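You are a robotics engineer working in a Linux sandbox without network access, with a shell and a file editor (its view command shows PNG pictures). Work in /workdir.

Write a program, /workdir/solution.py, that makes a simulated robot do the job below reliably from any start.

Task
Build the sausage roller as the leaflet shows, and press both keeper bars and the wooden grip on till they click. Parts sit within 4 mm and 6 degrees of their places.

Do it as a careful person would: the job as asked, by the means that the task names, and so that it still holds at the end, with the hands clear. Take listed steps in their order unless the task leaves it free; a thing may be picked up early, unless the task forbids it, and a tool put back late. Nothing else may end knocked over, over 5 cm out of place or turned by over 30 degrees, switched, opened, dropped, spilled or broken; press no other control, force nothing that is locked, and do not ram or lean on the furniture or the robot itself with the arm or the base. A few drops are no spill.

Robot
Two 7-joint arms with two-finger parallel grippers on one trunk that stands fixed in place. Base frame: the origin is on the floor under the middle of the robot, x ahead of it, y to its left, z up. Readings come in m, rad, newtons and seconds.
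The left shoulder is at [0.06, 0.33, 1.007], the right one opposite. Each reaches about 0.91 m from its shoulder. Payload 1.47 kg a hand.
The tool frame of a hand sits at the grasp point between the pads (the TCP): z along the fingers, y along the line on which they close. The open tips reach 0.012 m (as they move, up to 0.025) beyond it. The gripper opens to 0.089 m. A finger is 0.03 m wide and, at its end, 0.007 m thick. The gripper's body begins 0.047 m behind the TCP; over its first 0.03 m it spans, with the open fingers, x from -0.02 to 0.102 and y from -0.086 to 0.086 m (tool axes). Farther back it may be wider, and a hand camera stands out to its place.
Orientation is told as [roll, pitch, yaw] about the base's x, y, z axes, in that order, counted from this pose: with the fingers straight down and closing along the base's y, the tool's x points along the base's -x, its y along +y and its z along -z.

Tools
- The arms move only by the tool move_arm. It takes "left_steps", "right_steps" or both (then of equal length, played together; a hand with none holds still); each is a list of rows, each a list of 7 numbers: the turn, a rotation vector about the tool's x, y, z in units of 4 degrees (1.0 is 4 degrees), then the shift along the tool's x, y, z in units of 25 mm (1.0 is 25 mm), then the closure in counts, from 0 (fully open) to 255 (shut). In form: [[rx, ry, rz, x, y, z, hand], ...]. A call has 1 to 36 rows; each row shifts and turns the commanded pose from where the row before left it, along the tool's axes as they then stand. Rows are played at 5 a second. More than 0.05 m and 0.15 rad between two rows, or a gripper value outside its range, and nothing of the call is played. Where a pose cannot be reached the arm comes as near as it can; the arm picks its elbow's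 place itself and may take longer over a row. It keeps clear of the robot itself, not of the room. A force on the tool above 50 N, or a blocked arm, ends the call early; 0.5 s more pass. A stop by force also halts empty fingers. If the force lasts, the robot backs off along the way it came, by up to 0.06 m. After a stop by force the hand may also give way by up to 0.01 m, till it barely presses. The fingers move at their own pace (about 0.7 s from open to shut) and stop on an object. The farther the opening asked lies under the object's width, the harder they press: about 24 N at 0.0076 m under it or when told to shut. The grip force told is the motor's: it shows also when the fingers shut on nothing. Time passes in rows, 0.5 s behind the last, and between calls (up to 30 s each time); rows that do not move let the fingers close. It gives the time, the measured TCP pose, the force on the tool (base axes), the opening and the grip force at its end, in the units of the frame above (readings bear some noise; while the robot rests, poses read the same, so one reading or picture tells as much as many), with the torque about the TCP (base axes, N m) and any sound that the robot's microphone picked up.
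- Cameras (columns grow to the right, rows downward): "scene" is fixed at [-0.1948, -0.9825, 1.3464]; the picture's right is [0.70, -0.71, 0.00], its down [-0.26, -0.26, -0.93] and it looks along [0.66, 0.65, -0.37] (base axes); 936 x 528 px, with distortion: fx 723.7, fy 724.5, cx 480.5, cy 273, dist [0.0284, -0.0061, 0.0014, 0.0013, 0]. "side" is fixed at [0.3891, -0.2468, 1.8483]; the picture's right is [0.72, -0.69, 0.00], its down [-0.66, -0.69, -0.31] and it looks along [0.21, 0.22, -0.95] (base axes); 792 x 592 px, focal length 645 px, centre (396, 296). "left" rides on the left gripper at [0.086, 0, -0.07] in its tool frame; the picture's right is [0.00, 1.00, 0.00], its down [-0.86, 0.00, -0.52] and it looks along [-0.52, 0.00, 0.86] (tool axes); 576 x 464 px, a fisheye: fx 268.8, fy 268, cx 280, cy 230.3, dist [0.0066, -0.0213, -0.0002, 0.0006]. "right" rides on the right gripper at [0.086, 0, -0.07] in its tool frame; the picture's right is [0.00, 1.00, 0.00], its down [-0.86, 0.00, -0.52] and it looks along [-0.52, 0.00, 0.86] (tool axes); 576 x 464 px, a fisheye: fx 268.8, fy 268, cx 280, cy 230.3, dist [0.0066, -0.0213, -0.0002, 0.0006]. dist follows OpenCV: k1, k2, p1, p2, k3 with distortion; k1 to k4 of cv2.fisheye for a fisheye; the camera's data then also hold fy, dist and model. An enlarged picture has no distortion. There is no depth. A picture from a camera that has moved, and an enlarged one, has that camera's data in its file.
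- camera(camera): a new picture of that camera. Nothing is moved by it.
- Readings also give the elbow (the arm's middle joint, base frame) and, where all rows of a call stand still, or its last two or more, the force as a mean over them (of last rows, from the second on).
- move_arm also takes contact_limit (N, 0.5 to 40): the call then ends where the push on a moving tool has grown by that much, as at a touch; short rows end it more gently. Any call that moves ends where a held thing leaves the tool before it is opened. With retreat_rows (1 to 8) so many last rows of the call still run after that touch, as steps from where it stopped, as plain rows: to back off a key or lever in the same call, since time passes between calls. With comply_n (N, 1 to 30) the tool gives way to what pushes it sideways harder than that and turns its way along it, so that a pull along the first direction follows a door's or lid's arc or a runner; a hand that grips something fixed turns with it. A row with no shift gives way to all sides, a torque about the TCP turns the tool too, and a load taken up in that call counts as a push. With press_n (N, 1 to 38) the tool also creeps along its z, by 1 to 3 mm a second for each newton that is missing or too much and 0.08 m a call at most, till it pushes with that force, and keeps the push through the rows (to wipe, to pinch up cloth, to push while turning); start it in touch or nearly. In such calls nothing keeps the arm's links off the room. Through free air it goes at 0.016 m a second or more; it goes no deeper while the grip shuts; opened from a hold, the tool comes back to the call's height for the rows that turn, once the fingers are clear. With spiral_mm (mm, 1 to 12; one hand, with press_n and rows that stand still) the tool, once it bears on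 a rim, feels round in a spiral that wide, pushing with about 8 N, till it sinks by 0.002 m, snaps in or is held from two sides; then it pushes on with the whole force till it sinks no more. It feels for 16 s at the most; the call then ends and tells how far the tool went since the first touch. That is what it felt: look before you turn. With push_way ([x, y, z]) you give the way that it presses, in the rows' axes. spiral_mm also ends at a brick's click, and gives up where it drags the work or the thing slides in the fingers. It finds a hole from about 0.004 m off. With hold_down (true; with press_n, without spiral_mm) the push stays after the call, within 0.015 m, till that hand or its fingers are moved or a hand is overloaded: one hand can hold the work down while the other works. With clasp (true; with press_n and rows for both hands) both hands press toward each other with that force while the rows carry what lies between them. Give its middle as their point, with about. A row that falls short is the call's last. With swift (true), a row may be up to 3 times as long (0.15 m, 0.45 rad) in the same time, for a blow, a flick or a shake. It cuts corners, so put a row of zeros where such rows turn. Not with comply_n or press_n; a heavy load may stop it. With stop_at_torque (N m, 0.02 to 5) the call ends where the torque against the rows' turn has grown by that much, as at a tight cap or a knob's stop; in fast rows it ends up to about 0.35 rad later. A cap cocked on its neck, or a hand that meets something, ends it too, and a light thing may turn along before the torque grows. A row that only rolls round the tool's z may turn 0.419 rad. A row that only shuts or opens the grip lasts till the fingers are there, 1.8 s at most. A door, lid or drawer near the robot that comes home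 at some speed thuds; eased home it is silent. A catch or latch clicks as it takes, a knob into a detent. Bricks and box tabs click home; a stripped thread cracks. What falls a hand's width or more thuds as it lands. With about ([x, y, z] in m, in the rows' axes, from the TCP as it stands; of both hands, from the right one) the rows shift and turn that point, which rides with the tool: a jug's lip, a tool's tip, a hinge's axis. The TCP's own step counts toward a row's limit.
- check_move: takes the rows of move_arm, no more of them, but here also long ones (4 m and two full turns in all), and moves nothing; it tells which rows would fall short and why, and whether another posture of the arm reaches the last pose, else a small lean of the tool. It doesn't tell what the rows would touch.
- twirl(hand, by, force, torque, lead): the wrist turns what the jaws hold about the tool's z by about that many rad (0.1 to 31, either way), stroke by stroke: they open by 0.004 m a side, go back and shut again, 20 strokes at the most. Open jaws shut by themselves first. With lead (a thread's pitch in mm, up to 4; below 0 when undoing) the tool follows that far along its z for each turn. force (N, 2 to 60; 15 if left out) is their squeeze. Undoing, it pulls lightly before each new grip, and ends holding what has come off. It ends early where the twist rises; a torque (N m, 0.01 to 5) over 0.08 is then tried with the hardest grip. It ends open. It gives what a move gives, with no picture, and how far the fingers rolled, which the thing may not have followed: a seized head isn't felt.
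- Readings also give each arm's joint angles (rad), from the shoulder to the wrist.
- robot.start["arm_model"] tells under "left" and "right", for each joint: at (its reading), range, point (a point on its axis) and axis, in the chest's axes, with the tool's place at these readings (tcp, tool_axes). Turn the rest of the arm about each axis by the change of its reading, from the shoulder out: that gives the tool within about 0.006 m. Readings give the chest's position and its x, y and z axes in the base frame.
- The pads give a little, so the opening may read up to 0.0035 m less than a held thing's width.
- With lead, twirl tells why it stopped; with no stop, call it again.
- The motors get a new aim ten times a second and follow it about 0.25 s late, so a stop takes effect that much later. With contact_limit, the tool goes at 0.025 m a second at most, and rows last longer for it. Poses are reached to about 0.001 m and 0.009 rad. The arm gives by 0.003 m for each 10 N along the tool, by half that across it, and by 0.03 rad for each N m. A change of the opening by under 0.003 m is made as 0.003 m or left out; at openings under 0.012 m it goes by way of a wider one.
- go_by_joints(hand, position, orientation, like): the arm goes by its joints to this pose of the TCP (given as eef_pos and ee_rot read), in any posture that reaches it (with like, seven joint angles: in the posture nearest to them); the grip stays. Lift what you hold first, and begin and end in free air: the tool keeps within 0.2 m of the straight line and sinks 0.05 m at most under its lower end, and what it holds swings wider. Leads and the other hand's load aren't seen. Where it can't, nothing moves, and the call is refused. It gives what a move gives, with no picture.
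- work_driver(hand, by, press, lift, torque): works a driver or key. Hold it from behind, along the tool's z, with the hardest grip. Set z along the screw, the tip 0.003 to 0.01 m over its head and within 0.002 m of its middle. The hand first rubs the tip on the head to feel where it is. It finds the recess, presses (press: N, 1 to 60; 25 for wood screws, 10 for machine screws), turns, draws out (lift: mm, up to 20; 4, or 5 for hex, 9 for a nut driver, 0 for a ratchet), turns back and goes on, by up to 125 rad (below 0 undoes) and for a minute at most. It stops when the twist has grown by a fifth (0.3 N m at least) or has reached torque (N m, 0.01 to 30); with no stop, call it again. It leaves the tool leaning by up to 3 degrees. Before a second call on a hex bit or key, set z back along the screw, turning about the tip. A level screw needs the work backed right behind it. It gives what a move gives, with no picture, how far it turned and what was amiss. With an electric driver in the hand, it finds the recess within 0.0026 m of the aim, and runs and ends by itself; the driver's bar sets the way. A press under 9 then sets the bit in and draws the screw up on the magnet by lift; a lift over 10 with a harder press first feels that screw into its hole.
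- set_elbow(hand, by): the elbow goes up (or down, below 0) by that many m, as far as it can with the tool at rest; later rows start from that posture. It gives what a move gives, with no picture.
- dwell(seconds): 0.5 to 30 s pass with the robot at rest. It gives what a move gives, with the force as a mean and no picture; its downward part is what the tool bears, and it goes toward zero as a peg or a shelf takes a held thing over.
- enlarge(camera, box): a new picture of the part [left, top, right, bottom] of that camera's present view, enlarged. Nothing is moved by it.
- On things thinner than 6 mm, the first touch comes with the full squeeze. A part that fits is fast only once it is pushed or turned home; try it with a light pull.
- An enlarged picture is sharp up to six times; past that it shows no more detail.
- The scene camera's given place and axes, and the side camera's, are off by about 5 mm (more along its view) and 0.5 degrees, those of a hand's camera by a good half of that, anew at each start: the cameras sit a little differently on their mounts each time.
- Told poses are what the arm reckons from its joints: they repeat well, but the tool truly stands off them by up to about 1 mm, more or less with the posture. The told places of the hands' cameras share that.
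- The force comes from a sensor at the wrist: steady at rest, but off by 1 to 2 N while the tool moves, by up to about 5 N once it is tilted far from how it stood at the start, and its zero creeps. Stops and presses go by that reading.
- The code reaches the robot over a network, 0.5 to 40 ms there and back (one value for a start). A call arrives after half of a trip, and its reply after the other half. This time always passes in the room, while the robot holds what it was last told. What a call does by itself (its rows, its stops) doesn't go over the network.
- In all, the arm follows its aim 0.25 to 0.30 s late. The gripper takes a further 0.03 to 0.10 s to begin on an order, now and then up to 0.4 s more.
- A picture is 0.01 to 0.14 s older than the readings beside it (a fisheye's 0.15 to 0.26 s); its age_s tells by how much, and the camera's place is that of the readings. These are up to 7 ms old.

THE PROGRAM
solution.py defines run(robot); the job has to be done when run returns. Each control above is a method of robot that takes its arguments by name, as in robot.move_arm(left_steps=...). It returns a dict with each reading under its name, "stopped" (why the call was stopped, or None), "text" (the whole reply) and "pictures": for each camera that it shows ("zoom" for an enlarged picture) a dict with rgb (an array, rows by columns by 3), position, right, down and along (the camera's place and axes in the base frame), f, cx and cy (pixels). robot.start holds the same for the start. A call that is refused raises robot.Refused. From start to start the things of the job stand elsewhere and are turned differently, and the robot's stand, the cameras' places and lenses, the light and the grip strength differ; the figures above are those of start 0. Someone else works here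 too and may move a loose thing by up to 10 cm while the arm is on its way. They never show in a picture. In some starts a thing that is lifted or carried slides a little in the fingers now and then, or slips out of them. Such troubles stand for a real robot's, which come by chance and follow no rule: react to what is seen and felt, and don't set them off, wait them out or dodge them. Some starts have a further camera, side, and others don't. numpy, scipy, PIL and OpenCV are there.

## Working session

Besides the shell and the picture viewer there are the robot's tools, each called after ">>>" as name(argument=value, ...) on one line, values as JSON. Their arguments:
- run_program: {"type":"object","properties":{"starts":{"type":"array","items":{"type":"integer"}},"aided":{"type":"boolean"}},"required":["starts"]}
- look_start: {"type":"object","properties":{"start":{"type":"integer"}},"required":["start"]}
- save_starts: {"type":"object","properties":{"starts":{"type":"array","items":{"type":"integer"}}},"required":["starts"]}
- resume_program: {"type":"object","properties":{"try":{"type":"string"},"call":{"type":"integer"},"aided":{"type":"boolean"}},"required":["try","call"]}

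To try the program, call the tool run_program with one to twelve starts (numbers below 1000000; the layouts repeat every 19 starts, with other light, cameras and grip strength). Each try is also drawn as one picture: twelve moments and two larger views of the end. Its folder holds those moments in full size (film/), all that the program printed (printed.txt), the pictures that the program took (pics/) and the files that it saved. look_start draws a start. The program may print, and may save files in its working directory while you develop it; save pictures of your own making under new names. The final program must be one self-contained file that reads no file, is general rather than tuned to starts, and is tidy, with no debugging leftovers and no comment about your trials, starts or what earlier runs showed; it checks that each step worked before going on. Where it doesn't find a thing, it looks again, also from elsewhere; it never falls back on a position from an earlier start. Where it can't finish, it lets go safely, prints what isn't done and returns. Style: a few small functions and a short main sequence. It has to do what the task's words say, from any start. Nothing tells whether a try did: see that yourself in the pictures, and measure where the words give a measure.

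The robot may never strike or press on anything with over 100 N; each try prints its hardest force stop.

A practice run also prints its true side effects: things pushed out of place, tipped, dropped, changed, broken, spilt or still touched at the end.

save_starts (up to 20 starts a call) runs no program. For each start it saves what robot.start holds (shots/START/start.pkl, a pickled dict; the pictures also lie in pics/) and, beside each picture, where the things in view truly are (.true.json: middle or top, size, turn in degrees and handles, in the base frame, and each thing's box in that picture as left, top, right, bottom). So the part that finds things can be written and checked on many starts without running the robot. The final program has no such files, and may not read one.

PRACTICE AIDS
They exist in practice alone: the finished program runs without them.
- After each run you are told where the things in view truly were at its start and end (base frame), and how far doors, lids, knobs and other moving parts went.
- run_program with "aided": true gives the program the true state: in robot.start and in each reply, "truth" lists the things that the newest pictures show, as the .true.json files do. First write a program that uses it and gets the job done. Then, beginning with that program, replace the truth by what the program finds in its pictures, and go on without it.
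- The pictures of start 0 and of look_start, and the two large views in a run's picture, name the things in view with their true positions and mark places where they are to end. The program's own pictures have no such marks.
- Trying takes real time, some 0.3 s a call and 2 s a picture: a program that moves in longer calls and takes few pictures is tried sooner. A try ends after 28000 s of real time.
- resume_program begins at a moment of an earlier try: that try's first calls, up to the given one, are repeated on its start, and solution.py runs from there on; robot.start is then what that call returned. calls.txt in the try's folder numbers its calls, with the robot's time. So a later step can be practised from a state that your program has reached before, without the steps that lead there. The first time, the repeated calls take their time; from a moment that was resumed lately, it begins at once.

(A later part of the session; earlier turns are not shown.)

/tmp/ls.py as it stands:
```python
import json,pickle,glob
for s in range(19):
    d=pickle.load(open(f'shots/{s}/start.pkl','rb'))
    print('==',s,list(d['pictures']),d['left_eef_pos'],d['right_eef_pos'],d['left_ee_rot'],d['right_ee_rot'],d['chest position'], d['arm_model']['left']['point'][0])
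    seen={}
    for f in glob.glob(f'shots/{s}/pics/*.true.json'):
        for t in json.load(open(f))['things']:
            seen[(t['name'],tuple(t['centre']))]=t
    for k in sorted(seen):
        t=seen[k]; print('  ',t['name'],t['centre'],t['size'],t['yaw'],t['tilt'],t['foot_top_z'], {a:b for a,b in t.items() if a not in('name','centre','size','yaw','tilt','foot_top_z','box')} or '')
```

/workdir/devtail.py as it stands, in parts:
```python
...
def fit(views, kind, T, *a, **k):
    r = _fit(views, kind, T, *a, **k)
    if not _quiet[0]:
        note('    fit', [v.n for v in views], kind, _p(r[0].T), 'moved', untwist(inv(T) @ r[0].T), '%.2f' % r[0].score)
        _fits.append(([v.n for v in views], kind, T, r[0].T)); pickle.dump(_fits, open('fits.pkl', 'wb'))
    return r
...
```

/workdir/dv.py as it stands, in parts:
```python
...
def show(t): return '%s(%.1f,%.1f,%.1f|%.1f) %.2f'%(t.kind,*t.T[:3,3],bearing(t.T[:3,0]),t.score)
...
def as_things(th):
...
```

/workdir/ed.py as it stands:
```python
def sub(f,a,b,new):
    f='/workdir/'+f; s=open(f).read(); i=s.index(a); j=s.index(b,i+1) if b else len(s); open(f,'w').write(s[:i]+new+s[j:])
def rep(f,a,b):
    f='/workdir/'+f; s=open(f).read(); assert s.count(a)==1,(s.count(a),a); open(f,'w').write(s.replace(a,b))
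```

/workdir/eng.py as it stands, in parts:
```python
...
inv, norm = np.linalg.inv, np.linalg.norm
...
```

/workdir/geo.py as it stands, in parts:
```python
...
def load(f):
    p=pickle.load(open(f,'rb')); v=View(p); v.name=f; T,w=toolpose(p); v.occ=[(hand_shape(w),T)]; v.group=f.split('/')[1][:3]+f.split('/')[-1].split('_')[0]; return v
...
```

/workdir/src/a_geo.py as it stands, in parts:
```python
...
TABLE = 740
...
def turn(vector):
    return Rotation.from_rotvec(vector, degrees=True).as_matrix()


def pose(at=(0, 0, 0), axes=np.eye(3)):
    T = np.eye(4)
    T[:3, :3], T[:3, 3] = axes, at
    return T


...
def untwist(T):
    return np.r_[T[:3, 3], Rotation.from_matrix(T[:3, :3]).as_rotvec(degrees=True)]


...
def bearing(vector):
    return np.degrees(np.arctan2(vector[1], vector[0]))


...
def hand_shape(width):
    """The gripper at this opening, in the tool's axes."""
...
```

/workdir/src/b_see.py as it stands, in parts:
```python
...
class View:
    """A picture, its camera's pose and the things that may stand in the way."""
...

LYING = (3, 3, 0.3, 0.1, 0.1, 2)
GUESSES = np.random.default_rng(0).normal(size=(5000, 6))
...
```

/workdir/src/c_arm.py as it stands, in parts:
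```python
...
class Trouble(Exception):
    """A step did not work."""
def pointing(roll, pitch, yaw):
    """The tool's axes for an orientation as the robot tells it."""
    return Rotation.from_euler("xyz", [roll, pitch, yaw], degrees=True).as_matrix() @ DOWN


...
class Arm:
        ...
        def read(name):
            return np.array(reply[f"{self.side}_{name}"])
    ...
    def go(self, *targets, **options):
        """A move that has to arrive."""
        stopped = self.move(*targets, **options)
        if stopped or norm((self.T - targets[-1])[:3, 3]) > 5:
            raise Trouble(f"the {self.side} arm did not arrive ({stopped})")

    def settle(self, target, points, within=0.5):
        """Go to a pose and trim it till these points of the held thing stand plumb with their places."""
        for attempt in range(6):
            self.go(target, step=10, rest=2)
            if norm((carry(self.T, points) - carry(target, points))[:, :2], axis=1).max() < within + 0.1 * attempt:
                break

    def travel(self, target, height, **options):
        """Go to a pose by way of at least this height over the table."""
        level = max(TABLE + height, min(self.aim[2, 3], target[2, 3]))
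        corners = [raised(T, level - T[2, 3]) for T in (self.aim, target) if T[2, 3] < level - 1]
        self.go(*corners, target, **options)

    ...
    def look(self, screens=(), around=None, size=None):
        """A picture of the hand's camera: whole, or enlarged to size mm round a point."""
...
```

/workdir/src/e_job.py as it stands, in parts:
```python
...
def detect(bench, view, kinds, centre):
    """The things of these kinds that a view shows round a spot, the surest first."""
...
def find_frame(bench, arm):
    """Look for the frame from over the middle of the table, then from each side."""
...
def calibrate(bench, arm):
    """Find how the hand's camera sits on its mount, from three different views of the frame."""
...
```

```bash
cd /workdir && cat src/e_job.py devtail.py build.sh ed.py dv.py vw.py
```

```text
# Finding things

LEAST = {"frame": 0.3, "rail tray": 0.22, "roller tray": 0.22, "rail": 0.45, "bar": 0.5, "roller": 0.35, "grip": 0.4}


class Bench:
    """What is known of the things on the table."""

    def __init__(self, robot):
        self.arms = [Arm(robot, "left"), Arm(robot, "right")]
        self.frame, self.trays, self.loose, self.filled = None, [], [], []

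    def built(self):
        return [self.frame, *(Thing(SEATS[seat][0], self.frame.T @ SEATS[seat][1]) for seat in self.filled)]

    def things(self, but=None):
        return [thing for thing in self.built() + self.trays + self.loose if thing is not but]

    def missing(self, kind):
        return [seat for seat, (name, _) in enumerate(SEATS) if name == kind and seat not in self.filled]

    def support(self, spot):
        """The height of the table or tray floor at a spot."""
        floor = np.array([[spot[0], spot[1], TABLE + 2]])
        return TABLE + 4 * any(tray.shape.distance(carry(inv(tray.T), floor)) < 0 for tray in self.trays)


def detect(bench, view, kinds, centre):
    """The things of these kinds that a view shows round a spot, the surest first."""
    found, eye = [], view.T[:3, 3]
    for kind, rest, height, marks in RESTS:
        if kind in kinds:
            for paint, spot, yaw in search(view, TABLE + 2 + height, marks, centre, 230):
                if paint > LEAST[kind] + 0.2:
                    floor = bench.support(spot) if kind in HOLDS else TABLE
                    spot = spot + (eye - spot) * (floor + height - spot[2]) / (eye - spot)[2]
                    found.append(refit([view], kind, pose([*spot[:2], floor], turn(yaw * Z)) @ rest))
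                    found[-1].score *= paint
    return sorted((thing for thing in found if thing.score > LEAST[thing.kind]), key=lambda thing: -thing.score)


def overlaps(part, things):
    core = carry(part.T, np.outer(np.linspace(-0.9, 0.9, 15), X) * HALF_LENGTH[part.kind])
    return any(thing.shape.distance(carry(inv(thing.T), core)) < 4 for thing in things)


HALF_LENGTH = {"rail": 109.5, "bar": 126, "roller": 91, "grip": 33}


def scan(bench, arm, T):
    """Look over the table from a tool pose and note the loose parts seen there."""
    arm.travel(T, 150, rest=3)
    view = arm.look()
    centre = np.array([700, view.T[1, 3]])
    known = [part for part in bench.loose if abs(part.T[:2, 3] - centre).max() > 220]
    for part in detect(bench, view, [kind for kind in HOLDS if bench.missing(kind)], centre):
        if not overlaps(part, bench.built() + known):
            known.append(part)
    bench.loose = known


def over_middle(arm):
    return camera_over([600, 20 * arm.outward], 320, 180 - 30 * arm.outward)


def find_frame(bench, arm):
    """Look for the frame from over the middle of the table, then from each side."""
    for shift in (0, 150, -120):
        arm.travel(pose(shift * arm.outward * Y) @ over_middle(arm), 150, rest=3)
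        view = arm.look()
        for bench.frame in detect(bench, view, ["frame"], [680, view.T[1, 3]])[:1]:
            return view
    raise Trouble("the frame was not found")


def calibrate(bench, arm):
    """Find how the hand's camera sits on its mount, from three different views of the frame."""
    views = [find_frame(bench, arm)]
    for yaw in (-120, 60):
        spot = bench.frame.T[:2, 3] + [-50, 40 * arm.outward]
        arm.go(pose([min(spot[0], 630), spot[1], TABLE + 190], pointing(0, 0, 180 + yaw * arm.outward)), rest=3)
        views.append(arm.look())
    bench.frame.T = pose([*bench.frame.T[:2, 3], TABLE], turn(bearing(bench.frame.T[:, 0]) * Z))
    for count, reach in ((1, 6), (3, 14), (3, 8), (3, 4)):
        bench.frame, change = fit(views[:count], "frame", bench.frame.T, (9, 9, 0.01, 0.01, 0.01, 3), reach=reach,
                                  mount_spread=(3, 3, 4, 0.3, 0.3, 0.3))
        arm.mount = arm.mount @ change
        for view in views[count:]:
            view.T = view.T @ change
    if bench.frame.score < 0.5:
        raise Trouble(f"the {arm.side} camera could not be calibrated")


def survey(bench):
    for arm in bench.arms:
        arm.travel(arm.home, 150)
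    for arm in bench.arms:
        calibrate(bench, arm)
        arm.go(arm.home, rest=3)
        view = arm.look()
        bench.trays += detect(bench, view, ["rail tray", "roller tray"], [700, view.T[1, 3]])[:1]
    for arm in bench.arms:
        scan(bench, arm, arm.home)


# Handling

ENTRY = {"rail": 40, "roller": 12, "bar": 10, "grip": 24}
HELD = (3, 0.5, 3, 0.3, 3, 0.3)
SEEN_AGAIN = (3, 3, 0.5, 0.1, 0.1, 1)


def ends(kind):
    return np.outer(SIGNS, X) * HALF_LENGTH[kind]


def close_views(arm, kind, T, screens):
    """Two pictures of a part at the hand: a whole one, and an enlarged one of the end that faces the camera."""
    points = carry(T, 0.88 * ends(kind))
    spot = T[:3, 3] if kind == "grip" else points[np.argmax(points @ arm.T[:3, 0])]
    return [arm.look(screens), arm.look(screens, spot, 100 if kind == "grip" else 80)]


def pick(bench, part, goal, plan):
    """Take a part up for a goal, after a close look at it. Gives the plan as it then stands."""
    arm = plan.arm
    for _ in range(3):
        arm.open_to(plan.opening)
        arm.travel(plan.take @ pose(-45 * Z), 110, rest=3)
        seen = refit(close_views(arm, part.kind, part.T, bench.things(part)), part.kind, part.T)
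        if seen.score < 0.45:
            raise Trouble(f"a {part.kind} is not where it was seen")
        part.T, before = seen.T, plan.take
        plan = plan_transfer([arm], part, goal, bench.things(part))
        if plan is None:
            raise Trouble(f"a {part.kind} cannot be grasped")
        if norm(untwist(inv(before) @ plan.take)) < 20:
            break
    arm.open_to(plan.opening)
    arm.settle(plan.take @ pose(-30 * Z), [25 * Z], 0.8)
    arm.go(plan.take, step=4, contact_limit=6, rest=1)
    arm.grip(max(plan.width - 9, 0))
    if abs(arm.width - plan.width) > 3.5:
        raise Trouble(f"the grasp missed a {part.kind}")
    bench.loose.remove(part)
    return plan


def carry_to(arm, target):
    arm.go(raised(arm.aim, 25), step=8)
    arm.travel(target, 110, rest=3)


def align(bench, arm, kind, held, place):
    """Bring the held part to a place in the frame's axes, by sight. Gives its pose in the hand."""
    for attempt in range(4):
        views = close_views(arm, kind, arm.T @ held, [])
        part = fit(views, kind, arm.T @ held, HELD, arm.T[:3, :3])[0]
        for view in views:
            view.screens += [(thing.shape, thing.T) for thing in [part, *bench.built()[1:]]]
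        frame = fit(views, "frame", bench.frame.T, SEEN_AGAIN)[0]
        if min(part.score, frame.score) < 0.4:
            raise Trouble(f"the {kind} or its seat is not where it should be")
        bench.frame, held = frame, inv(arm.T) @ part.T
        miss = norm((carry(part.T, ends(kind)) - carry(frame.T @ place, ends(kind)))[:, :2], axis=1).max()
        note("miss", miss, untwist(inv(frame.T @ place) @ part.T))
        if miss > 0.6 or not attempt:
            arm.settle(frame.T @ place @ inv(held), carry(held, ends(kind)))
        if attempt and miss < 1.5:
            break
    return held


def ease(arm, *targets, limit=6):
    """Move slowly till something is touched. Gives how far above the last target the hand is."""
    arm.move(*targets, step=2.5, contact_limit=limit, rest=1)
    return (arm.T - targets[-1])[2, 3]


def slanted(end, back, height, angle):
    """A rail's pose against its seat, with the foot of one end drawn back and raised, and the other end higher."""
    foot = np.array([109.5 * end, 0, -20])
    return pose(foot + [-back * end, 0, height], turn(angle * end * Y)) @ pose(-foot)


def enter_rail(bench, arm, held, seat, overshoot):
    """One end goes into its slot first and up against the post; then the other end has room."""
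    end = np.sign(held[0, 0])
    held = align(bench, arm, "rail", held, seat @ slanted(end, 3, 46, 3))
    start = arm.aim @ held @ inv(slanted(end, 3, 46, 3))
    stages = [(3, 35, 3), (-overshoot, 35, 3), (-overshoot, 35, 1.5), (-overshoot, 35, 0), (0.4, 30, 0), (0.4, 1, 0)]
    return ease(arm, *(start @ slanted(end, *stage) @ inv(held) for stage in stages))


def let_go(arm, opening):
    arm.grip(opening)
    arm.go(arm.aim @ pose(-45 * Z), step=10, rest=3)


def lay_down(bench, part, spot):
    plan = plan_transfer(bench.arms, part, spot, bench.things(part))
    plan = pick(bench, part, spot, plan)
    carry_to(plan.arm, raised(plan.give, 25))
    ease(plan.arm, raised(plan.give, 0.5))
    let_go(plan.arm, plan.opening)
    scan(bench, plan.arm, plan.arm.home)


def better_spot(bench, part, goal):
    """A free place to lay a part down, from which one grasp takes it to the goal."""
    rest = next(rest for kind, rest, *_ in RESTS if kind == part.kind)
    others = bench.things(part)
    for tray in sorted(bench.trays, key=lambda tray: norm((tray.T - part.T)[:3, 3])):
        for x, y in spots((0, -40, 40), (0, *both(40))):
            for yaw in (180, 150, 210):
                spot = Thing(part.kind, pose(carry(tray.T, [x, y, 4]), turn(yaw * Z)) @ rest)
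                if plan_transfer(bench.arms, spot, goal, others, 8) and plan_transfer(bench.arms, part, spot.T, others):
                    return spot.T
    raise Trouble(f"there is no way to bring a {part.kind} to its seat")


def install(bench, kind):
    hand = bench.arms[kind == "roller"]
    index = max(bench.missing(kind), key=lambda seat: norm(((bench.frame.T @ SEATS[seat][1])[:3, 3] - hand.shoulder)))
    goal = bench.frame.T @ SEATS[index][1]
    for _ in range(3):
        parts = sorted((part for part in bench.loose if part.kind == kind), key=lambda part: -part.score)
        parts = sorted(parts[:len(bench.missing(kind))], key=lambda part: part.T[0, 3])
        for part in parts:
            if plan := plan_transfer(bench.arms, part, goal, bench.things(part)):
                break
        if plan:
            break
        lay_down(bench, parts[0], better_spot(bench, parts[0], goal))
    arm = plan.arm
    plan = pick(bench, part, goal, plan)
    held = inv(arm.T) @ part.T
    options = goal @ likenesses(kind)
    seat = inv(bench.frame.T) @ options[np.argmin(norm((options - plan.give @ held)[:, :3, :3], axis=(1, 2)))]
    carry_to(arm, raised(plan.give, ENTRY[kind] + 14))
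    for attempt in range(4):
        if kind == "rail":
            short = enter_rail(bench, arm, held, seat, 0.2 + 0.3 * attempt)
        else:
            held = align(bench, arm, kind, held, raised(seat, ENTRY[kind] + 5))
            short = ease(arm, raised(arm.aim, -ENTRY[kind] - 4.5))
        note("short", short)
        if short < ENTRY[kind] - 4 - 30 * (kind == "rail"):
            break
        arm.go(raised(arm.aim, ENTRY[kind] + 8 - short), step=5, rest=3)
    if kind in ("bar", "grip"):
        for _ in range(25):
            arm.move(raised(arm.aim, -1), rest=2)
            if arm.force[2] > 30:
                break
    let_go(arm, plan.release)
    bench.filled.append(index)
    views = close_views(arm, kind, goal, [])
    fit(views, kind, bench.frame.T @ seat, (2, 2, 2, 0.5, 0.5, 0.5))
    fit(views, "frame", bench.frame.T, SEEN_AGAIN)
    if not bench.missing(kind):
        arm.travel(arm.home, 150)


def run(robot):
    bench = Bench(robot)
    survey(bench)
    for kind, _ in SEATS:
        install(bench, kind)
    for arm in bench.arms:
        arm.travel(arm.home, 150)


# ---- development only
import pickle, time, traceback, os
np.set_printoptions(suppress=True, linewidth=200, precision=2)
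_log = None; _n = [0]; _bench = [None]
def note(*a):
    global _log
    if _log is None: _log = open('log.txt', 'w')
    print(*a, file=_log, flush=True)
def _p(T): return '(%.1f,%.1f,%.1f|%.1f,%.1f,%.1f)' % (*T[:3, 3], *Rotation.from_matrix(T[:3, :3]).as_euler('xyz', degrees=True))
def _t(T): return '(%.1f,%.1f,%.1f|%.1f,%.1f,%.1f)' % (*T[:3, 3], *angles_of(T))
class _Robot:
    def __init__(s, r): s.r, s.start, s.Refused, s.last = r, r.start, r.Refused, r.start
    def __getattr__(s, name):
        def call(**kw):
            _n[0] += 1
            rep = s.last = getattr(s.r, name)(**kw)
            if name not in ('camera', 'enlarge', 'check_move'):
                side = 'left' if 'left_steps' in kw or kw.get('hand') == 'left' else 'right'
                T = pose(1000 * np.array(rep[side + '_eef_pos']), pointing(*np.degrees(rep[side + '_ee_rot'])))
                extra = {k: v for k, v in rep.items() if not k.startswith(('left', 'right', 'chest', 'stopped')) and k not in ('t', 'text', 'pictures', 'truth', 'stopped')}
                lines = [l for l in rep['text'].split('\n') if l.strip() and not l.startswith(('left', 'right', 'chest', 't:', 'stopped'))]
                note('  #%d t%.0f %s n%d %s w%.1f F%s' % (_n[0], rep['t'], side[0], len(kw.get(side + '_steps', [])), _t(T), 1000 * rep[side + '_grip_width'], np.round(rep[side + '_force'], 1)),
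                     ' '.join(k[:5] + str(v) for k, v in kw.items() if 'steps' not in k), (rep['stopped'] or '').replace("the force on the tool changed by as much as was asked; the commanded pose now lies on the row's line, as far along as the tool got", 'TOUCH'), extra or '', ' | '.join(lines)[:300])
            return rep
        return call
_look = Arm.look
def _look2(self, screens=(), around=None, size=None):
    v = _look(self, screens, around, size); v.n = _n[0]
    pickle.dump(dict(v.data, T=self.T, width=self.width, mount=self.mount, screens=[(t.kind, t.T) for t in screens], truth=self.robot.last.get('truth')), open('v%03d.pkl' % _n[0], 'wb'))
    return v
Arm.look = _look2
_fit = fit; _quiet = [0]; _fits = []
def fit(views, kind, T, *a, **k):
    r = _fit(views, kind, T, *a, **k)
    if not _quiet[0]:
        note('    fit', [v.n for v in views], kind, _p(r[0].T), 'moved', untwist(inv(T) @ r[0].T), '%.2f' % r[0].score)
        _fits.append(([v.n for v in views], kind, T, r[0].T)); pickle.dump(_fits, open('fits.pkl', 'wb'))
    return r
_refit = refit
def refit(views, kind, T, *a, **k):
    _quiet[0] += 1; r = _refit(views, kind, T, *a, **k); _quiet[0] -= 1
    if not _quiet[0]:
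        note('    refit', [v.n for v in views], kind, _p(r.T), 'moved', untwist(inv(T) @ r.T), '%.2f' % r.score)
        _fits.append(([v.n for v in views], kind, T, r.T)); pickle.dump(_fits, open('fits.pkl', 'wb'))
    return r
_detect = detect
def detect(bench, view, *a, **k):
    _quiet[0] += 1; r = _detect(bench, view, *a, **k); _quiet[0] -= 1
    note('    detect', view.n, ' '.join('%s(%.0f,%.0f,%.0f|%.0f)%.2f' % (t.kind, *t.T[:3, 3], bearing(t.T[:3, 0]), t.score) for t in r))
    return r
_init = Trouble.__init__
def _tr(self, *a): note('TROUBLE', *a); _init(self, *a)
Trouble.__init__ = _tr
def _wrap(name):
    f = globals()[name]
    def g(*a, **k):
        note(name.upper(), *[x for x in a if isinstance(x, (str, int, float))], *[x.kind + _p(x.T) for x in a if isinstance(x, Thing)], '#%d' % _n[0])
        if a and isinstance(a[0], Bench):
            b = a[0]
            pickle.dump(dict(frame=b.frame and b.frame.T, trays=[(t.kind, t.T) for t in b.trays], loose=[(t.kind, t.T) for t in b.loose], filled=b.filled, mounts=[m.mount for m in b.arms]), open('state%03d.pkl' % _n[0], 'wb'))
        return f(*a, **k)
    globals()[name] = g
for _name in ('install', 'pick', 'align', 'let_go', 'calibrate', 'scan', 'lay_down'):
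    _wrap(_name)
_run = run
def run(robot):
    t = time.process_time()
    try: _run(_Robot(robot))
    except Exception as e:
        note(traceback.format_exc()); print('EXC', repr(e))
    print('calls', _n[0], 'cpu %.0f' % (time.process_time() - t))
#!/bin/bash
cd /workdir; cat src/*.py > solution.py
[ "$1" = final ] || cat devtail.py $2 >> solution.py
python -m py_compile solution.py && wc -l solution.py
def sub(f,a,b,new):
    f='/workdir/'+f; s=open(f).read(); i=s.index(a); j=s.index(b,i+1) if b else len(s); open(f,'w').write(s[:i]+new+s[j:])
def rep(f,a,b):
    f='/workdir/'+f; s=open(f).read(); assert s.count(a)==1,(s.count(a),a); open(f,'w').write(s.replace(a,b))
import pickle,glob,json,time,sys
exec(''.join(open(f).read() for f in sorted(glob.glob('/workdir/src/*.py'))))
np.set_printoptions(suppress=True,linewidth=170,precision=2)
def mkview(p,mount=np.eye(4)): return View(p,mount,[(hand_shape(p['width']),p['T'])])
def show(t): return '%s(%.1f,%.1f,%.1f|%.1f) %.2f'%(t.kind,*t.T[:3,3],bearing(t.T[:3,0]),t.score)
def draw(v,things,out=None,s=1):
    im=cv2.resize(v.data['rgb'][:,:,::-1],None,fx=s,fy=s,interpolation=cv2.INTER_CUBIC)
    for n,t in enumerate(things):
        for u in v.pixels(v.edges(t.shape,t.T)[0]): cv2.circle(im,(int((u[0]+.5)*s*16-8),int((u[1]+.5)*s*16-8)),18,[(0,255,0),(0,0,255),(255,128,0)][n%3],-1,cv2.LINE_AA,4)
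    if out: cv2.imwrite(out,im)
    return im
def truth(s):
    th={}
    for f in glob.glob(f'/workdir/shots/{s%19}/pics/*.true.json'):
        for t in json.load(open(f))['things']: th[(t['name'],tuple(t['centre']))]=t
    return list(th.values())
def as_things(th):
    out=[]
    for t in th:
        n,c,y=t['name'],np.array(t['centre'])*1000,t['yaw']
        if 'frame' in n: out.append(Thing('frame',pose([*c[:2],740],turn(y*Z))@pose(-25.5*X)))
        elif 'tray' in n: out.append(Thing('rail tray' if 'rail' in n else 'roller tray',pose([*c[:2],740],turn((y+90)*Z))))
        elif 'rail' in n: out.append(Thing('rail',pose(c,turn(y*Z))))
        elif 'keeper' in n: out.append(Thing('bar',pose(c,turn((y+90)*Z))))
        elif 'steel' in n: out.append(Thing('roller',pose(c,turn(y*Z))))
        elif 'grip' in n: out.append(Thing('grip',pose(c,turn((y-90)*Z)@turn((t['tilt']-90)*Y))))
    return out
class Fake:
    def __init__(s,n): s.start=pickle.load(open(f'/workdir/shots/{n}/start.pkl','rb'))
# usage: vw.py run_dir cols width n n n ... : pictures with all fits that used them
from dv import *
import subprocess
def loadv(d,n):
    p=pickle.load(open(f'{d}/v{n:03d}.pkl','rb')); v=View(p,p['mount'],[(hand_shape(p['width']),p['T'])]+[(SHAPES[k],T) for k,T in p['screens']]); v.n=n; return v
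if __name__=='__main__':
    import os; os.system('rm -f tmp/m.png')
    fs=[]; d=None
    for a in sys.argv[3:]:
        if '_' in a: d='runs/'+a; fits=pickle.load(open(d+'/fits.pkl','rb')); continue
        raw=a.endswith('r'); n=int(a.rstrip('r')); v=loadv(d,n); th=[Thing(k,T) for ns,k,T0,T in fits if n in ns and not raw][-3:]
        if len(th)>1: v.screens=v.screens[:1]
        f=f'tmp/{d[-7:]}_{a}.png'; draw(v,th,f,1 if v.image.shape[0]>500 else 1.25); fs.append(f)
    subprocess.run(['python','mont.py','tmp/m.png',sys.argv[1],sys.argv[2],*fs],check=True); print('ok')
```

View /workdir/start0/pics/000_side.png

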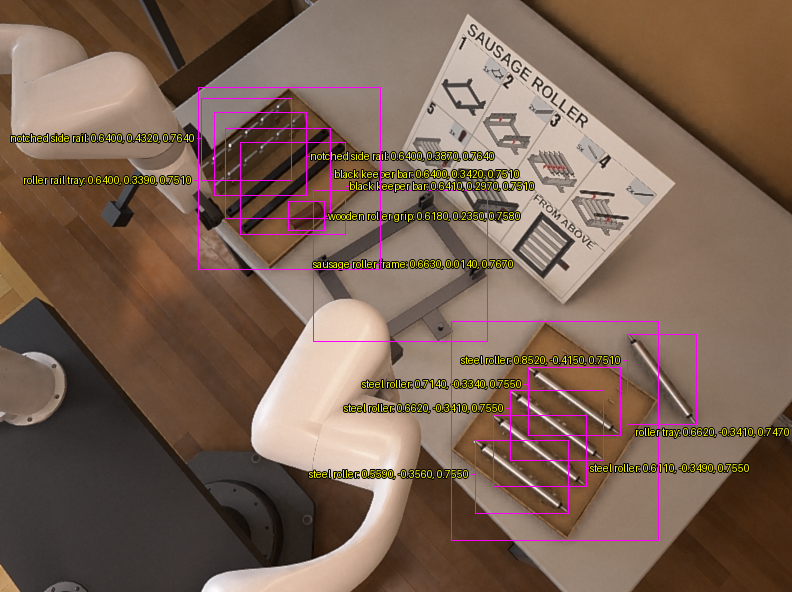

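```bash
cd /workdir && ls runs runs/010_start16 | head -60; cat ls.py; python ls.py; sed -n 1,70p runs/010_start16/log.txt
```

```text
runs:
002_start5
003_start5
004_start5
005_start5
006_start5
007_start5
008_start0
008_start1
008_start10
008_start15
008_start16
008_start9
009_start10
009_start16
009_start3
009_start5
010_start16
010_start3
010_start5

runs/010_start16:
calls.txt
film
film.png
fits.pkl
log.txt
pics
printed.txt
solution.py
state002.pkl
state010.pkl
state018.pkl
state020.pkl
state022.pkl
state030.pkl
state040.pkl
state049.pkl
state064.pkl
state073.pkl
state092.pkl
state100.pkl
state114.pkl
state122.pkl
state136.pkl
v004.pkl
v006.pkl
v008.pkl
v010.pkl
v012.pkl
v014.pkl
v016.pkl
v018.pkl
v020.pkl
v022.pkl
v024.pkl
v025.pkl
v031.pkl
v032.pkl
v034.pkl
import json,glob
for s in range(19):
    th={}
    for f in glob.glob(f'shots/{s}/pics/*.true.json'):
        for t in json.load(open(f))['things']: th[(t['name'],tuple(t['centre']))]=t
    def g(n): return [t for (k,_),t in sorted(th.items()) if n in k and ('tray' in n or 'tray' not in k)]
    f=lambda t:'(%d,%d,%d|%d%s)'%(*[round(1000*c) for c in t['centre']],t['yaw'],'' if t['tilt'] in(0,2) else '|t%d'%t['tilt'])
    print(s,'F',*map(f,g('frame')),'G',*map(f,g('grip')),'LT',*map(f,g('rail tray')),'RT',*map(f,g('roller tray')),'rol',f(g('steel')[0]),f(g('steel')[-1]), [k for k,_ in th if not any(n in k for n in('frame','grip','tray','steel','rail','bar'))])
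0 F (663,14,767|-101) G (618,235,758|168|t87) LT (640,339,751|-90) RT (662,-341,747|-82) rol (559,-356,755|-82) (852,-415,751|78) []
1 F (651,14,767|3) G (642,207,758|-13|t87) LT (678,312,751|-89) RT rol (556,-290,755|-94|t11) (882,-391,751|78) []
2 F (679,36,767|-93) G (571,234,757|11|t87) LT (668,327,751|-90) RT rol (563,-275,755|-95) (770,-295,755|-95) []
3 F (660,-1,767|4) G (577,229,758|27|t87) LT RT rol (558,-327,755|-94) (765,-342,755|-94) []
4 F (665,-51,767|-94) G (703,195,758|138|t87) LT RT rol (558,-352,755|-84) (765,-328,755|-84) []
5 F (714,1,767|84) G (605,206,758|33|t87) LT RT rol (607,-276,755|-92) (815,-283,755|-92) []
6 F (681,31,767|-88) G (755,196,754|176|t87) LT (658,400,751|-88) RT rol (560,-252,755|-96) (767,-275,755|-96) []
7 F (636,41,767|3) G (714,260,758|-126|t87) LT (669,350,751|-86) RT (674,-261,747|-88) rol (569,-264,755|-88) (777,-258,755|-88) []
8 F (654,-16,767|89) G (519,184,753|172|t86) LT (680,310,751|-90) RT (673,-312,747|-89) rol (568,-315,755|-89) (776,-310,755|-89) []
9 F (669,-15,767|-87) G (724,204,758|-174|t87) LT (668,307,751|-88) RT (676,-320,747|-88) rol (572,-323,755|-88) (778,-289,756|91|t1) []
10 F (685,-57,767|172) G (696,184,777|-87) LT (692,274,751|-87) RT rol (621,-357,755|-88) (829,-350,755|-88) []
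11 F (640,33,767|-93) G (581,296,758|130|t87) LT RT rol (566,-238,755|-94) (773,-254,755|-94) []
12 F (700,-58,767|-85) G (749,177,757|69|t87) LT (716,266,751|-92) RT rol (613,-392,755|-86) (821,-379,755|-86) []
13 F (700,-9,767|84) G (664,228,758|-21|t87) LT (712,306,751|-96) RT rol (621,-315,755|-90) (829,-315,755|-90) []
14 F (704,61,767|93) G (652,259,758|-21|t87) LT RT rol (604,-208,755|-89) (812,-205,755|-89) []
15 F (655,-25,767|-89) G (592,212,757|122|t86) LT (656,300,751|-83) RT (661,-337,747|-84) rol (558,-349,755|-84) (904,-360,751|-90) []
16 F (663,-89,767|-76) G (622,151,757|83|t86) LT (664,233,751|-94) RT (665,-427,747|-87) rol (561,-432,755|-87) (768,-421,755|-87) []
17 F (670,-47,767|-94) G (605,136,758|5|t87) LT RT rol (564,-365,755|-89) (772,-360,755|-89) []
18 F (686,30,767|-90) G (697,243,758|74|t87) LT (669,329,751|-88) RT (661,-246,747|-82) rol (558,-261,755|-82) (764,-232,755|-82) []
  #1 t6 l n28 (571.6,349.6,980.0|0.0,24.9,179.9) w88.8 F[ 0.1 -0.3 -0.1]    
  #2 t12 r n28 (571.8,-349.6,979.9|-0.2,25.1,179.9) w88.8 F[ 0.5  0.3 -0.4]    
CALIBRATE #2
  #3 t15 l n12 (558.5,43.9,960.2|0.2,25.1,150.1) w88.8 F[-0.2  0.4  0.1]    
    detect 4 frame(656,-64,741|-76)0.53
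  #5 t22 l n19 (606.0,-24.3,930.3|0.0,0.0,60.3) w88.8 F[-0.2  0.6  0.3]    
  #7 t28 l n27 (606.5,-24.4,930.6|0.1,-0.2,-120.3) w88.8 F[-0.2  0.1 -0.1]    
    fit [4] frame (654.0,-63.2,740.0|0.0,-0.0,-75.6) moved [-1.56 -1.76  0.    0.   -0.    0.06] 0.76
    fit [4, 6, 8] frame (657.4,-64.3,740.0|0.0,-0.0,-75.5) moved [ 1.93  3.01 -0.   -0.    0.    0.14] 0.75
    fit [4, 6, 8] frame (657.5,-64.3,740.0|0.0,-0.0,-75.4) moved [-0.02  0.05 -0.   -0.   -0.    0.05] 0.75
    fit [4, 6, 8] frame (657.5,-64.3,740.0|0.0,-0.0,-75.4) moved [-0.01  0.03 -0.   -0.   -0.    0.03] 0.75
  #9 t32 l n15 (572.4,349.6,981.2|-0.3,25.1,179.8) w88.8 F[-0.1  0.1  0.1]    
    detect 10 rail tray(668,233,740|-3)0.46 roller tray(669,245,740|-3)0.36 roller tray(663,206,740|-3)0.30 roller tray(668,223,740|177)0.28 rail tray(659,145,740|-3)0.25 roller tray(660,160,740|176)0.24 rail tray(663,194,740|-5)0.22 roller tray(673,312,740|177)0.22
CALIBRATE #10
  #11 t39 r n12 (558.4,-44.5,959.2|0.1,24.7,-149.8) w88.8 F[ 0.8  0.3 -0.6]    
    detect 12 frame(662,-64,739|-76)0.53
  #13 t45 r n19 (611.5,-105.2,929.9|-0.3,0.0,-60.3) w88.8 F[ 0.   0.  -0.1]    
  #15 t51 r n28 (611.6,-104.8,929.4|-0.3,0.3,120.4) w88.8 F[ 0.  -0.2 -0.2]    
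    fit [12] frame (659.8,-63.4,740.0|0.0,-0.0,-75.7) moved [-1.5  -1.64 -0.    0.   -0.   -0.01] 0.75
    fit [12, 14, 16] frame (657.1,-63.1,740.0|0.0,0.0,-75.7) moved [-0.92 -2.5  -0.    0.    0.    0.  ] 0.72
    fit [12, 14, 16] frame (657.1,-63.1,740.0|0.0,0.0,-75.7) moved [-0.03  0.02 -0.    0.    0.   -0.02] 0.72
    fit [12, 14, 16] frame (657.1,-63.1,740.0|0.0,0.0,-75.7) moved [-0.   -0.   -0.    0.    0.    0.02] 0.72
  #17 t55 r n15 (571.6,-350.0,980.4|-0.2,25.1,179.9) w88.8 F[ 0.4  0.1 -0.3]    
    detect 18 roller tray(665,-424,740|3)0.50 rail tray(669,-442,740|3)0.26 rail tray(667,-409,740|-177)0.25
SCAN #18
  #19 t60 l n4 (572.4,349.7,981.2|-0.3,25.1,179.8) w88.8 F[-0.2 -0.1 -0.2]    
    detect 20 bar(665,236,751|177)0.89 bar(663,191,751|-3)0.86 rail(668,281,764|-3)0.70 grip(624,150,757|172)0.69 rail(670,326,764|177)0.57
SCAN #20
  #21 t65 r n4 (571.6,-350.0,980.4|-0.2,25.1,179.9) w88.8 F[ 0.4  0.1 -0.6]    
    detect 22 roller(613,-428,755|-87)0.56 roller(560,-430,755|-87)0.50 roller(665,-425,755|-87)0.46 roller(769,-419,755|-88)0.38 roller(722,-422,755|-84)0.36
INSTALL rail #22
PICK rail(667.9,281.2,764.1|-0.0,-0.0,-3.4) #22
  #23 t69 l n9 (633.2,283.6,822.4|0.2,30.0,176.7) w19.6 F[-0.2  0.1 -0.3]    
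    refit [24, 25] rail (666.4,281.4,763.8|-0.0,0.0,-3.4) moved [-1.56  0.09 -0.25  0.01  0.04 -0.09] 0.81
  #26 t71 l n4 (639.6,282.9,809.5|0.3,30.0,176.7) w19.6 F[-0.3  0.2  0. ]    
  #27 t74 l n9 (654.9,282.1,783.0|-0.2,30.1,176.4) w19.6 F[-0.3 -0.1  0.3] conta6   
  #28 t75 l n2 (654.9,281.9,783.0|-0.2,30.1,176.4) w3.9 F[-0.5 -0.7 -0.1]    
  #29 t76 l n4 (654.5,282.3,808.2|-0.2,30.0,176.4) w3.9 F[-0.2 -0.2 -0.7]    
  #30 t80 l n19 (665.1,-145.7,836.9|0.1,30.2,-165.9) w3.9 F[ 0.  -0.3 -0.7]    
ALIGN rail #30
    fit [31, 32] rail (676.2,-142.6,817.6|-0.4,0.0,14.2) moved [ 0.02  0.27 -0.15 -0.07  0.04  0.11] 0.81
    fit [31, 32] frame (655.8,-64.7,739.7|-0.1,-0.0,-75.4) moved [ 1.26 -1.71 -0.25 -0.12 -0.02  0.34] 0.77
miss 2.8824269705675087 [ 1.62  1.52  2.17 -0.34 -3.09 -0.47]
  #33 t82 l n3 (664.6,-147.6,835.4|-0.2,27.0,-165.5) w3.9 F[-0.1  0.2 -0.5]    
    fit [34, 35] rail (675.1,-144.5,815.3|-0.1,2.9,14.8) moved [ 0.58 -0.15 -0.1  -0.02 -0.3   0.03] 0.83
    fit [34, 35] frame (655.8,-65.1,739.8|-0.0,-0.0,-75.3) moved [ 0.32 -0.06  0.01  0.07  0.01  0.07] 0.78
miss 0.4670671031490794 [ 0.31  0.21 -0.14 -0.07 -0.12  0.07]
  #36 t88 l n27 (665.7,-147.1,784.2|-0.2,29.6,-165.8) w3.9 F[-1.1  1.8 -0.9] conta6   
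short 0.09878538555881278
LET_GO 12 #36
  #37 t89 l n2 (665.3,-147.4,784.6|-0.4,30.0,-165.7) w12.0 F[-0.2  0.   0. ]    
  #38 t91 l n8 (643.9,-153.3,822.8|-0.5,30.0,-165.7) w12.0 F[-0.4  0.2  0. ]    
    fit [39, 40] rail (676.7,-144.0,763.8|-0.4,0.3,14.4) moved [ 0.21  0.37  0.05 -0.42  0.3  -0.26] 0.82
    fit [39, 40] frame (655.8,-64.6,739.5|-0.1,-0.1,-75.4) moved [-0.44  0.1  -0.23 -0.04 -0.06 -0.08] 0.80
INSTALL rail #40
PICK rail(670.4,326.4,763.9|0.0,-0.0,176.8) #40
  #41 t96 l n19 (645.9,328.4,824.2|0.1,20.0,176.9) w19.9 F[-0.3  0.1 -0.2]    
    refit [42, 43] rail (669.6,326.6,763.6|-0.0,-0.0,176.6) moved [ 0.8  -0.12 -0.3  -0.02 -0.03 -0.2 ] 0.77
  #44 t98 l n4 (650.1,327.6,809.4|0.1,20.1,176.9) w19.9 F[-0.4 -0.1  0. ]    
  #45 t99 l n3 (651.0,327.6,810.4|0.1,20.1,176.4) w19.9 F[-0.3 -0.2  0. ]    
  #46 t101 l n9 (661.1,327.1,781.8|0.1,20.1,176.4) w19.9 F[-0.4  0.1 -0.3] conta6   
  #47 t102 l n2 (661.2,327.0,782.1|0.0,19.7,176.4) w3.9 F[ 1.2 -1.   1.4]    
  #48 t104 l n4 (660.6,327.0,806.5|0.0,19.7,176.4) w3.9 F[ 0.1  0.3 -1.1]    
  #49 t107 l n16 (627.7,11.7,835.9|-0.1,20.0,-165.3) w3.9 F[ 0.2  0.1 -1.1]    
ALIGN rail #49
    fit [50, 51] rail (635.2,14.4,817.5|-0.1,-0.1,-165.1) moved [ 0.61 -0.52 -0.01  0.03 -0.32  0.05] 0.83
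    fit [50, 51] frame (657.3,-64.4,740.3|-0.0,-0.1,-75.5) moved [-0.23  1.61  0.53  0.   -0.1  -0.14] 0.77
miss 1.0787584809420336 [-0.05  0.31  1.64 -0.18  2.96  0.4 ]
  #52 t109 l n3 (629.5,12.3,834.6|0.4,17.2,-165.2) w3.9 F[-0.4 -0.1 -1. ]    
  #53 t110 l n3 (628.5,12.7,834.3|0.1,16.8,-165.8) w3.9 F[-0.3  0.  -0.8]    
```

```bash
cd /workdir && cat > /tmp/p.py <<'EOF'
from ed import *
sub('src/e_job.py','def calibrate','def survey','''def calibrate(bench, arm):
    """Find how the hand's camera sits on its mount, from four different views of the frame."""
    arm.travel(arm.home, 150, rest=3)
    views = [arm.look(), find_frame(bench, arm)]
    for yaw in (-120, 60):
        spot = bench.frame.T[:2, 3] + [-50, 40 * arm.outward]
        arm.go(pose([min(spot[0], 630), spot[1], TABLE + 190], pointing(0, 0, 180 + yaw * arm.outward)), rest=3)
        views.append(arm.look())
    adjust_mount(bench, arm, views)


def adjust_mount(bench, arm, views):
    told = views[0].T
    bench.frame.T = pose([*bench.frame.T[:2, 3], TABLE], turn(bearing(bench.frame.T[:, 0]) * Z))
    for reach in (14, 14, 8, 4):
        bench.frame = fit(views, "frame", bench.frame.T, (9, 9, 0.01, 0.01, 0.01, 3), reach=reach,
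                          mount_spread=(3, 3, 4, 0.3, 0.3, 0.3))
    if bench.frame.score < 0.55:
        raise Trouble(f"the {arm.side} camera could not be calibrated")
    arm.mount = arm.mount @ inv(told) @ views[0].T


''')
rep('src/e_job.py','HELD, arm.T[:3, :3])[0]','HELD, arm.T[:3, :3])')
rep('src/e_job.py','SEEN_AGAIN)[0]','SEEN_AGAIN)')
rep('src/e_job.py','HELD = (3, 0.5, 3, 0.3, 3, 0.3)','HELD = (3, 0.5, 3, 0.3, 3, 0.3)')
rep('src/c_arm.py','within=0.5','within=0.7')
s=open('devtail.py').read().replace('r[0].','r.'); open('devtail.py','w').write(s)
EOF
cp /tmp/p.py p.py && python p.py && cat > t8.py <<'EOF'
from vw import *
class B: pass
for run,sets in [('010_start16',[(10,4,6,8),(18,12,14,16)]),('010_start3',[(10,4,6,8),(18,12,14,16)]),('010_start5',[(10,4,6,8),(18,12,14,16)]),('009_start10',[(10,4,6,8),(18,12,14,16)])]:
  d='runs/'+run
  for ns in sets:
    vs=[]
    for n in ns:
        p=pickle.load(open(f'{d}/v{n:03d}.pkl','rb')); vs.append(View(p,np.eye(4),[(hand_shape(p['width']),p['T'])]))
    tr=[t for t in as_things(p['truth']) if t.kind=='frame']
    b=B(); b.trays=[]; b.support=None; a=B(); a.mount=np.eye(4); a.side='x'
    b.frame=detect(b,vs[1],['frame'],[680,vs[1].T[1,3]])[0]; f0=show(b.frame)
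    t=time.time(); adjust_mount(b,a,vs)
    print(run,f0,show(b.frame),'truth',*map(show,tr),untwist(a.mount),[round(fit([v],'frame',b.frame.T,[1e-3]*6).score,2) for v in vs],'%.1f'%(time.time()-t))
EOF
python t8.py
```

```text
010_start16 frame(656.1,-64.2,740.7|-75.6) 0.54 frame(657.1,-64.7,740.0|-75.9) 0.76 truth frame(656.8,-64.3,740.0|-76.0) 1.00 [ 0.49 -2.14  1.94 -0.1  -0.22  0.24] [np.float64(0.79), np.float64(0.74), np.float64(0.77), np.float64(0.73)] 1.8
010_start16 frame(661.7,-64.5,739.1|-75.7) 0.53 frame(657.1,-63.0,740.0|-75.7) 0.73 truth frame(656.8,-64.3,740.0|-76.0) 1.00 [-2.51  2.35 -1.62 -0.22 -0.12 -0.05] [np.float64(0.76), np.float64(0.73), np.float64(0.7), np.float64(0.7)] 1.8
010_start3 frame(634.7,-5.1,738.3|4.2) 0.55 frame(634.3,-3.5,740.0|4.3) 0.76 truth frame(634.6,-2.8,740.0|4.0) 1.00 [-0.23  1.13 -2.9  -0.07 -0.09 -0.23] [np.float64(0.76), np.float64(0.77), np.float64(0.77), np.float64(0.74)] 1.8
010_start3 frame(633.8,2.0,740.4|4.3) 0.57 frame(635.2,-4.9,740.0|4.2) 0.75 truth frame(634.6,-2.8,740.0|4.0) 1.00 [3.15 2.17 1.25 0.02 0.41 0.16] [np.float64(0.77), np.float64(0.7), np.float64(0.77), np.float64(0.75)] 1.5
010_start5 frame(713.0,-22.4,740.5|83.7) 0.56 frame(711.7,-24.4,740.0|83.7) 0.79 truth frame(711.3,-24.4,740.0|84.0) 1.00 [-0.18 -0.41  0.78 -0.08  0.45  0.03] [np.float64(0.78), np.float64(0.79), np.float64(0.8), np.float64(0.75)] 1.5
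010_start5 frame(712.1,-23.0,738.8|83.9) 0.46 frame(711.9,-22.9,740.0|83.9) 0.81 truth frame(711.3,-24.4,740.0|84.0) 1.00 [ 0.57  2.1  -5.49 -0.03 -0.03 -0.21] [np.float64(0.83), np.float64(0.79), np.float64(0.8), np.float64(0.82)] 1.8
009_start10 frame(709.6,-60.8,739.6|172.7) 0.56 frame(710.8,-59.7,740.0|172.3) 0.75 truth frame(710.3,-60.5,740.0|172.0) 1.00 [-1.31  1.61  0.46  0.34 -0.26  0.31] [np.float64(0.75), np.float64(0.75), np.float64(0.73), np.float64(0.77)] 1.8
009_start10 frame(707.8,-56.4,739.0|172.4) 0.43 frame(711.4,-60.7,740.0|172.3) 0.80 truth frame(710.3,-60.5,740.0|172.0) 1.00 [ 6.43  1.79 -4.28  0.15  0.01 -0.03] [np.float64(0.8), np.float64(0.77), np.float64(0.79), np.float64(0.79)] 1.8
```

```bash
cd /workdir && cat > p.py <<'EOF'
from ed import *
rep('src/e_job.py','if min(part.score, frame.score) < 0.4:','if part.score < 0.5 or frame.score < 0.55:')
rep('src/e_job.py','LYING = ','LYING = ') if 0 else None
rep('src/b_see.py','LYING = (3, 3, 0.3, 0.1, 0.1, 2)','LYING = (3, 3, 0.3, 0.1, 0.1, 2.5)')
EOF
python p.py && ./build.sh dev
```

```text
1030 solution.py
```

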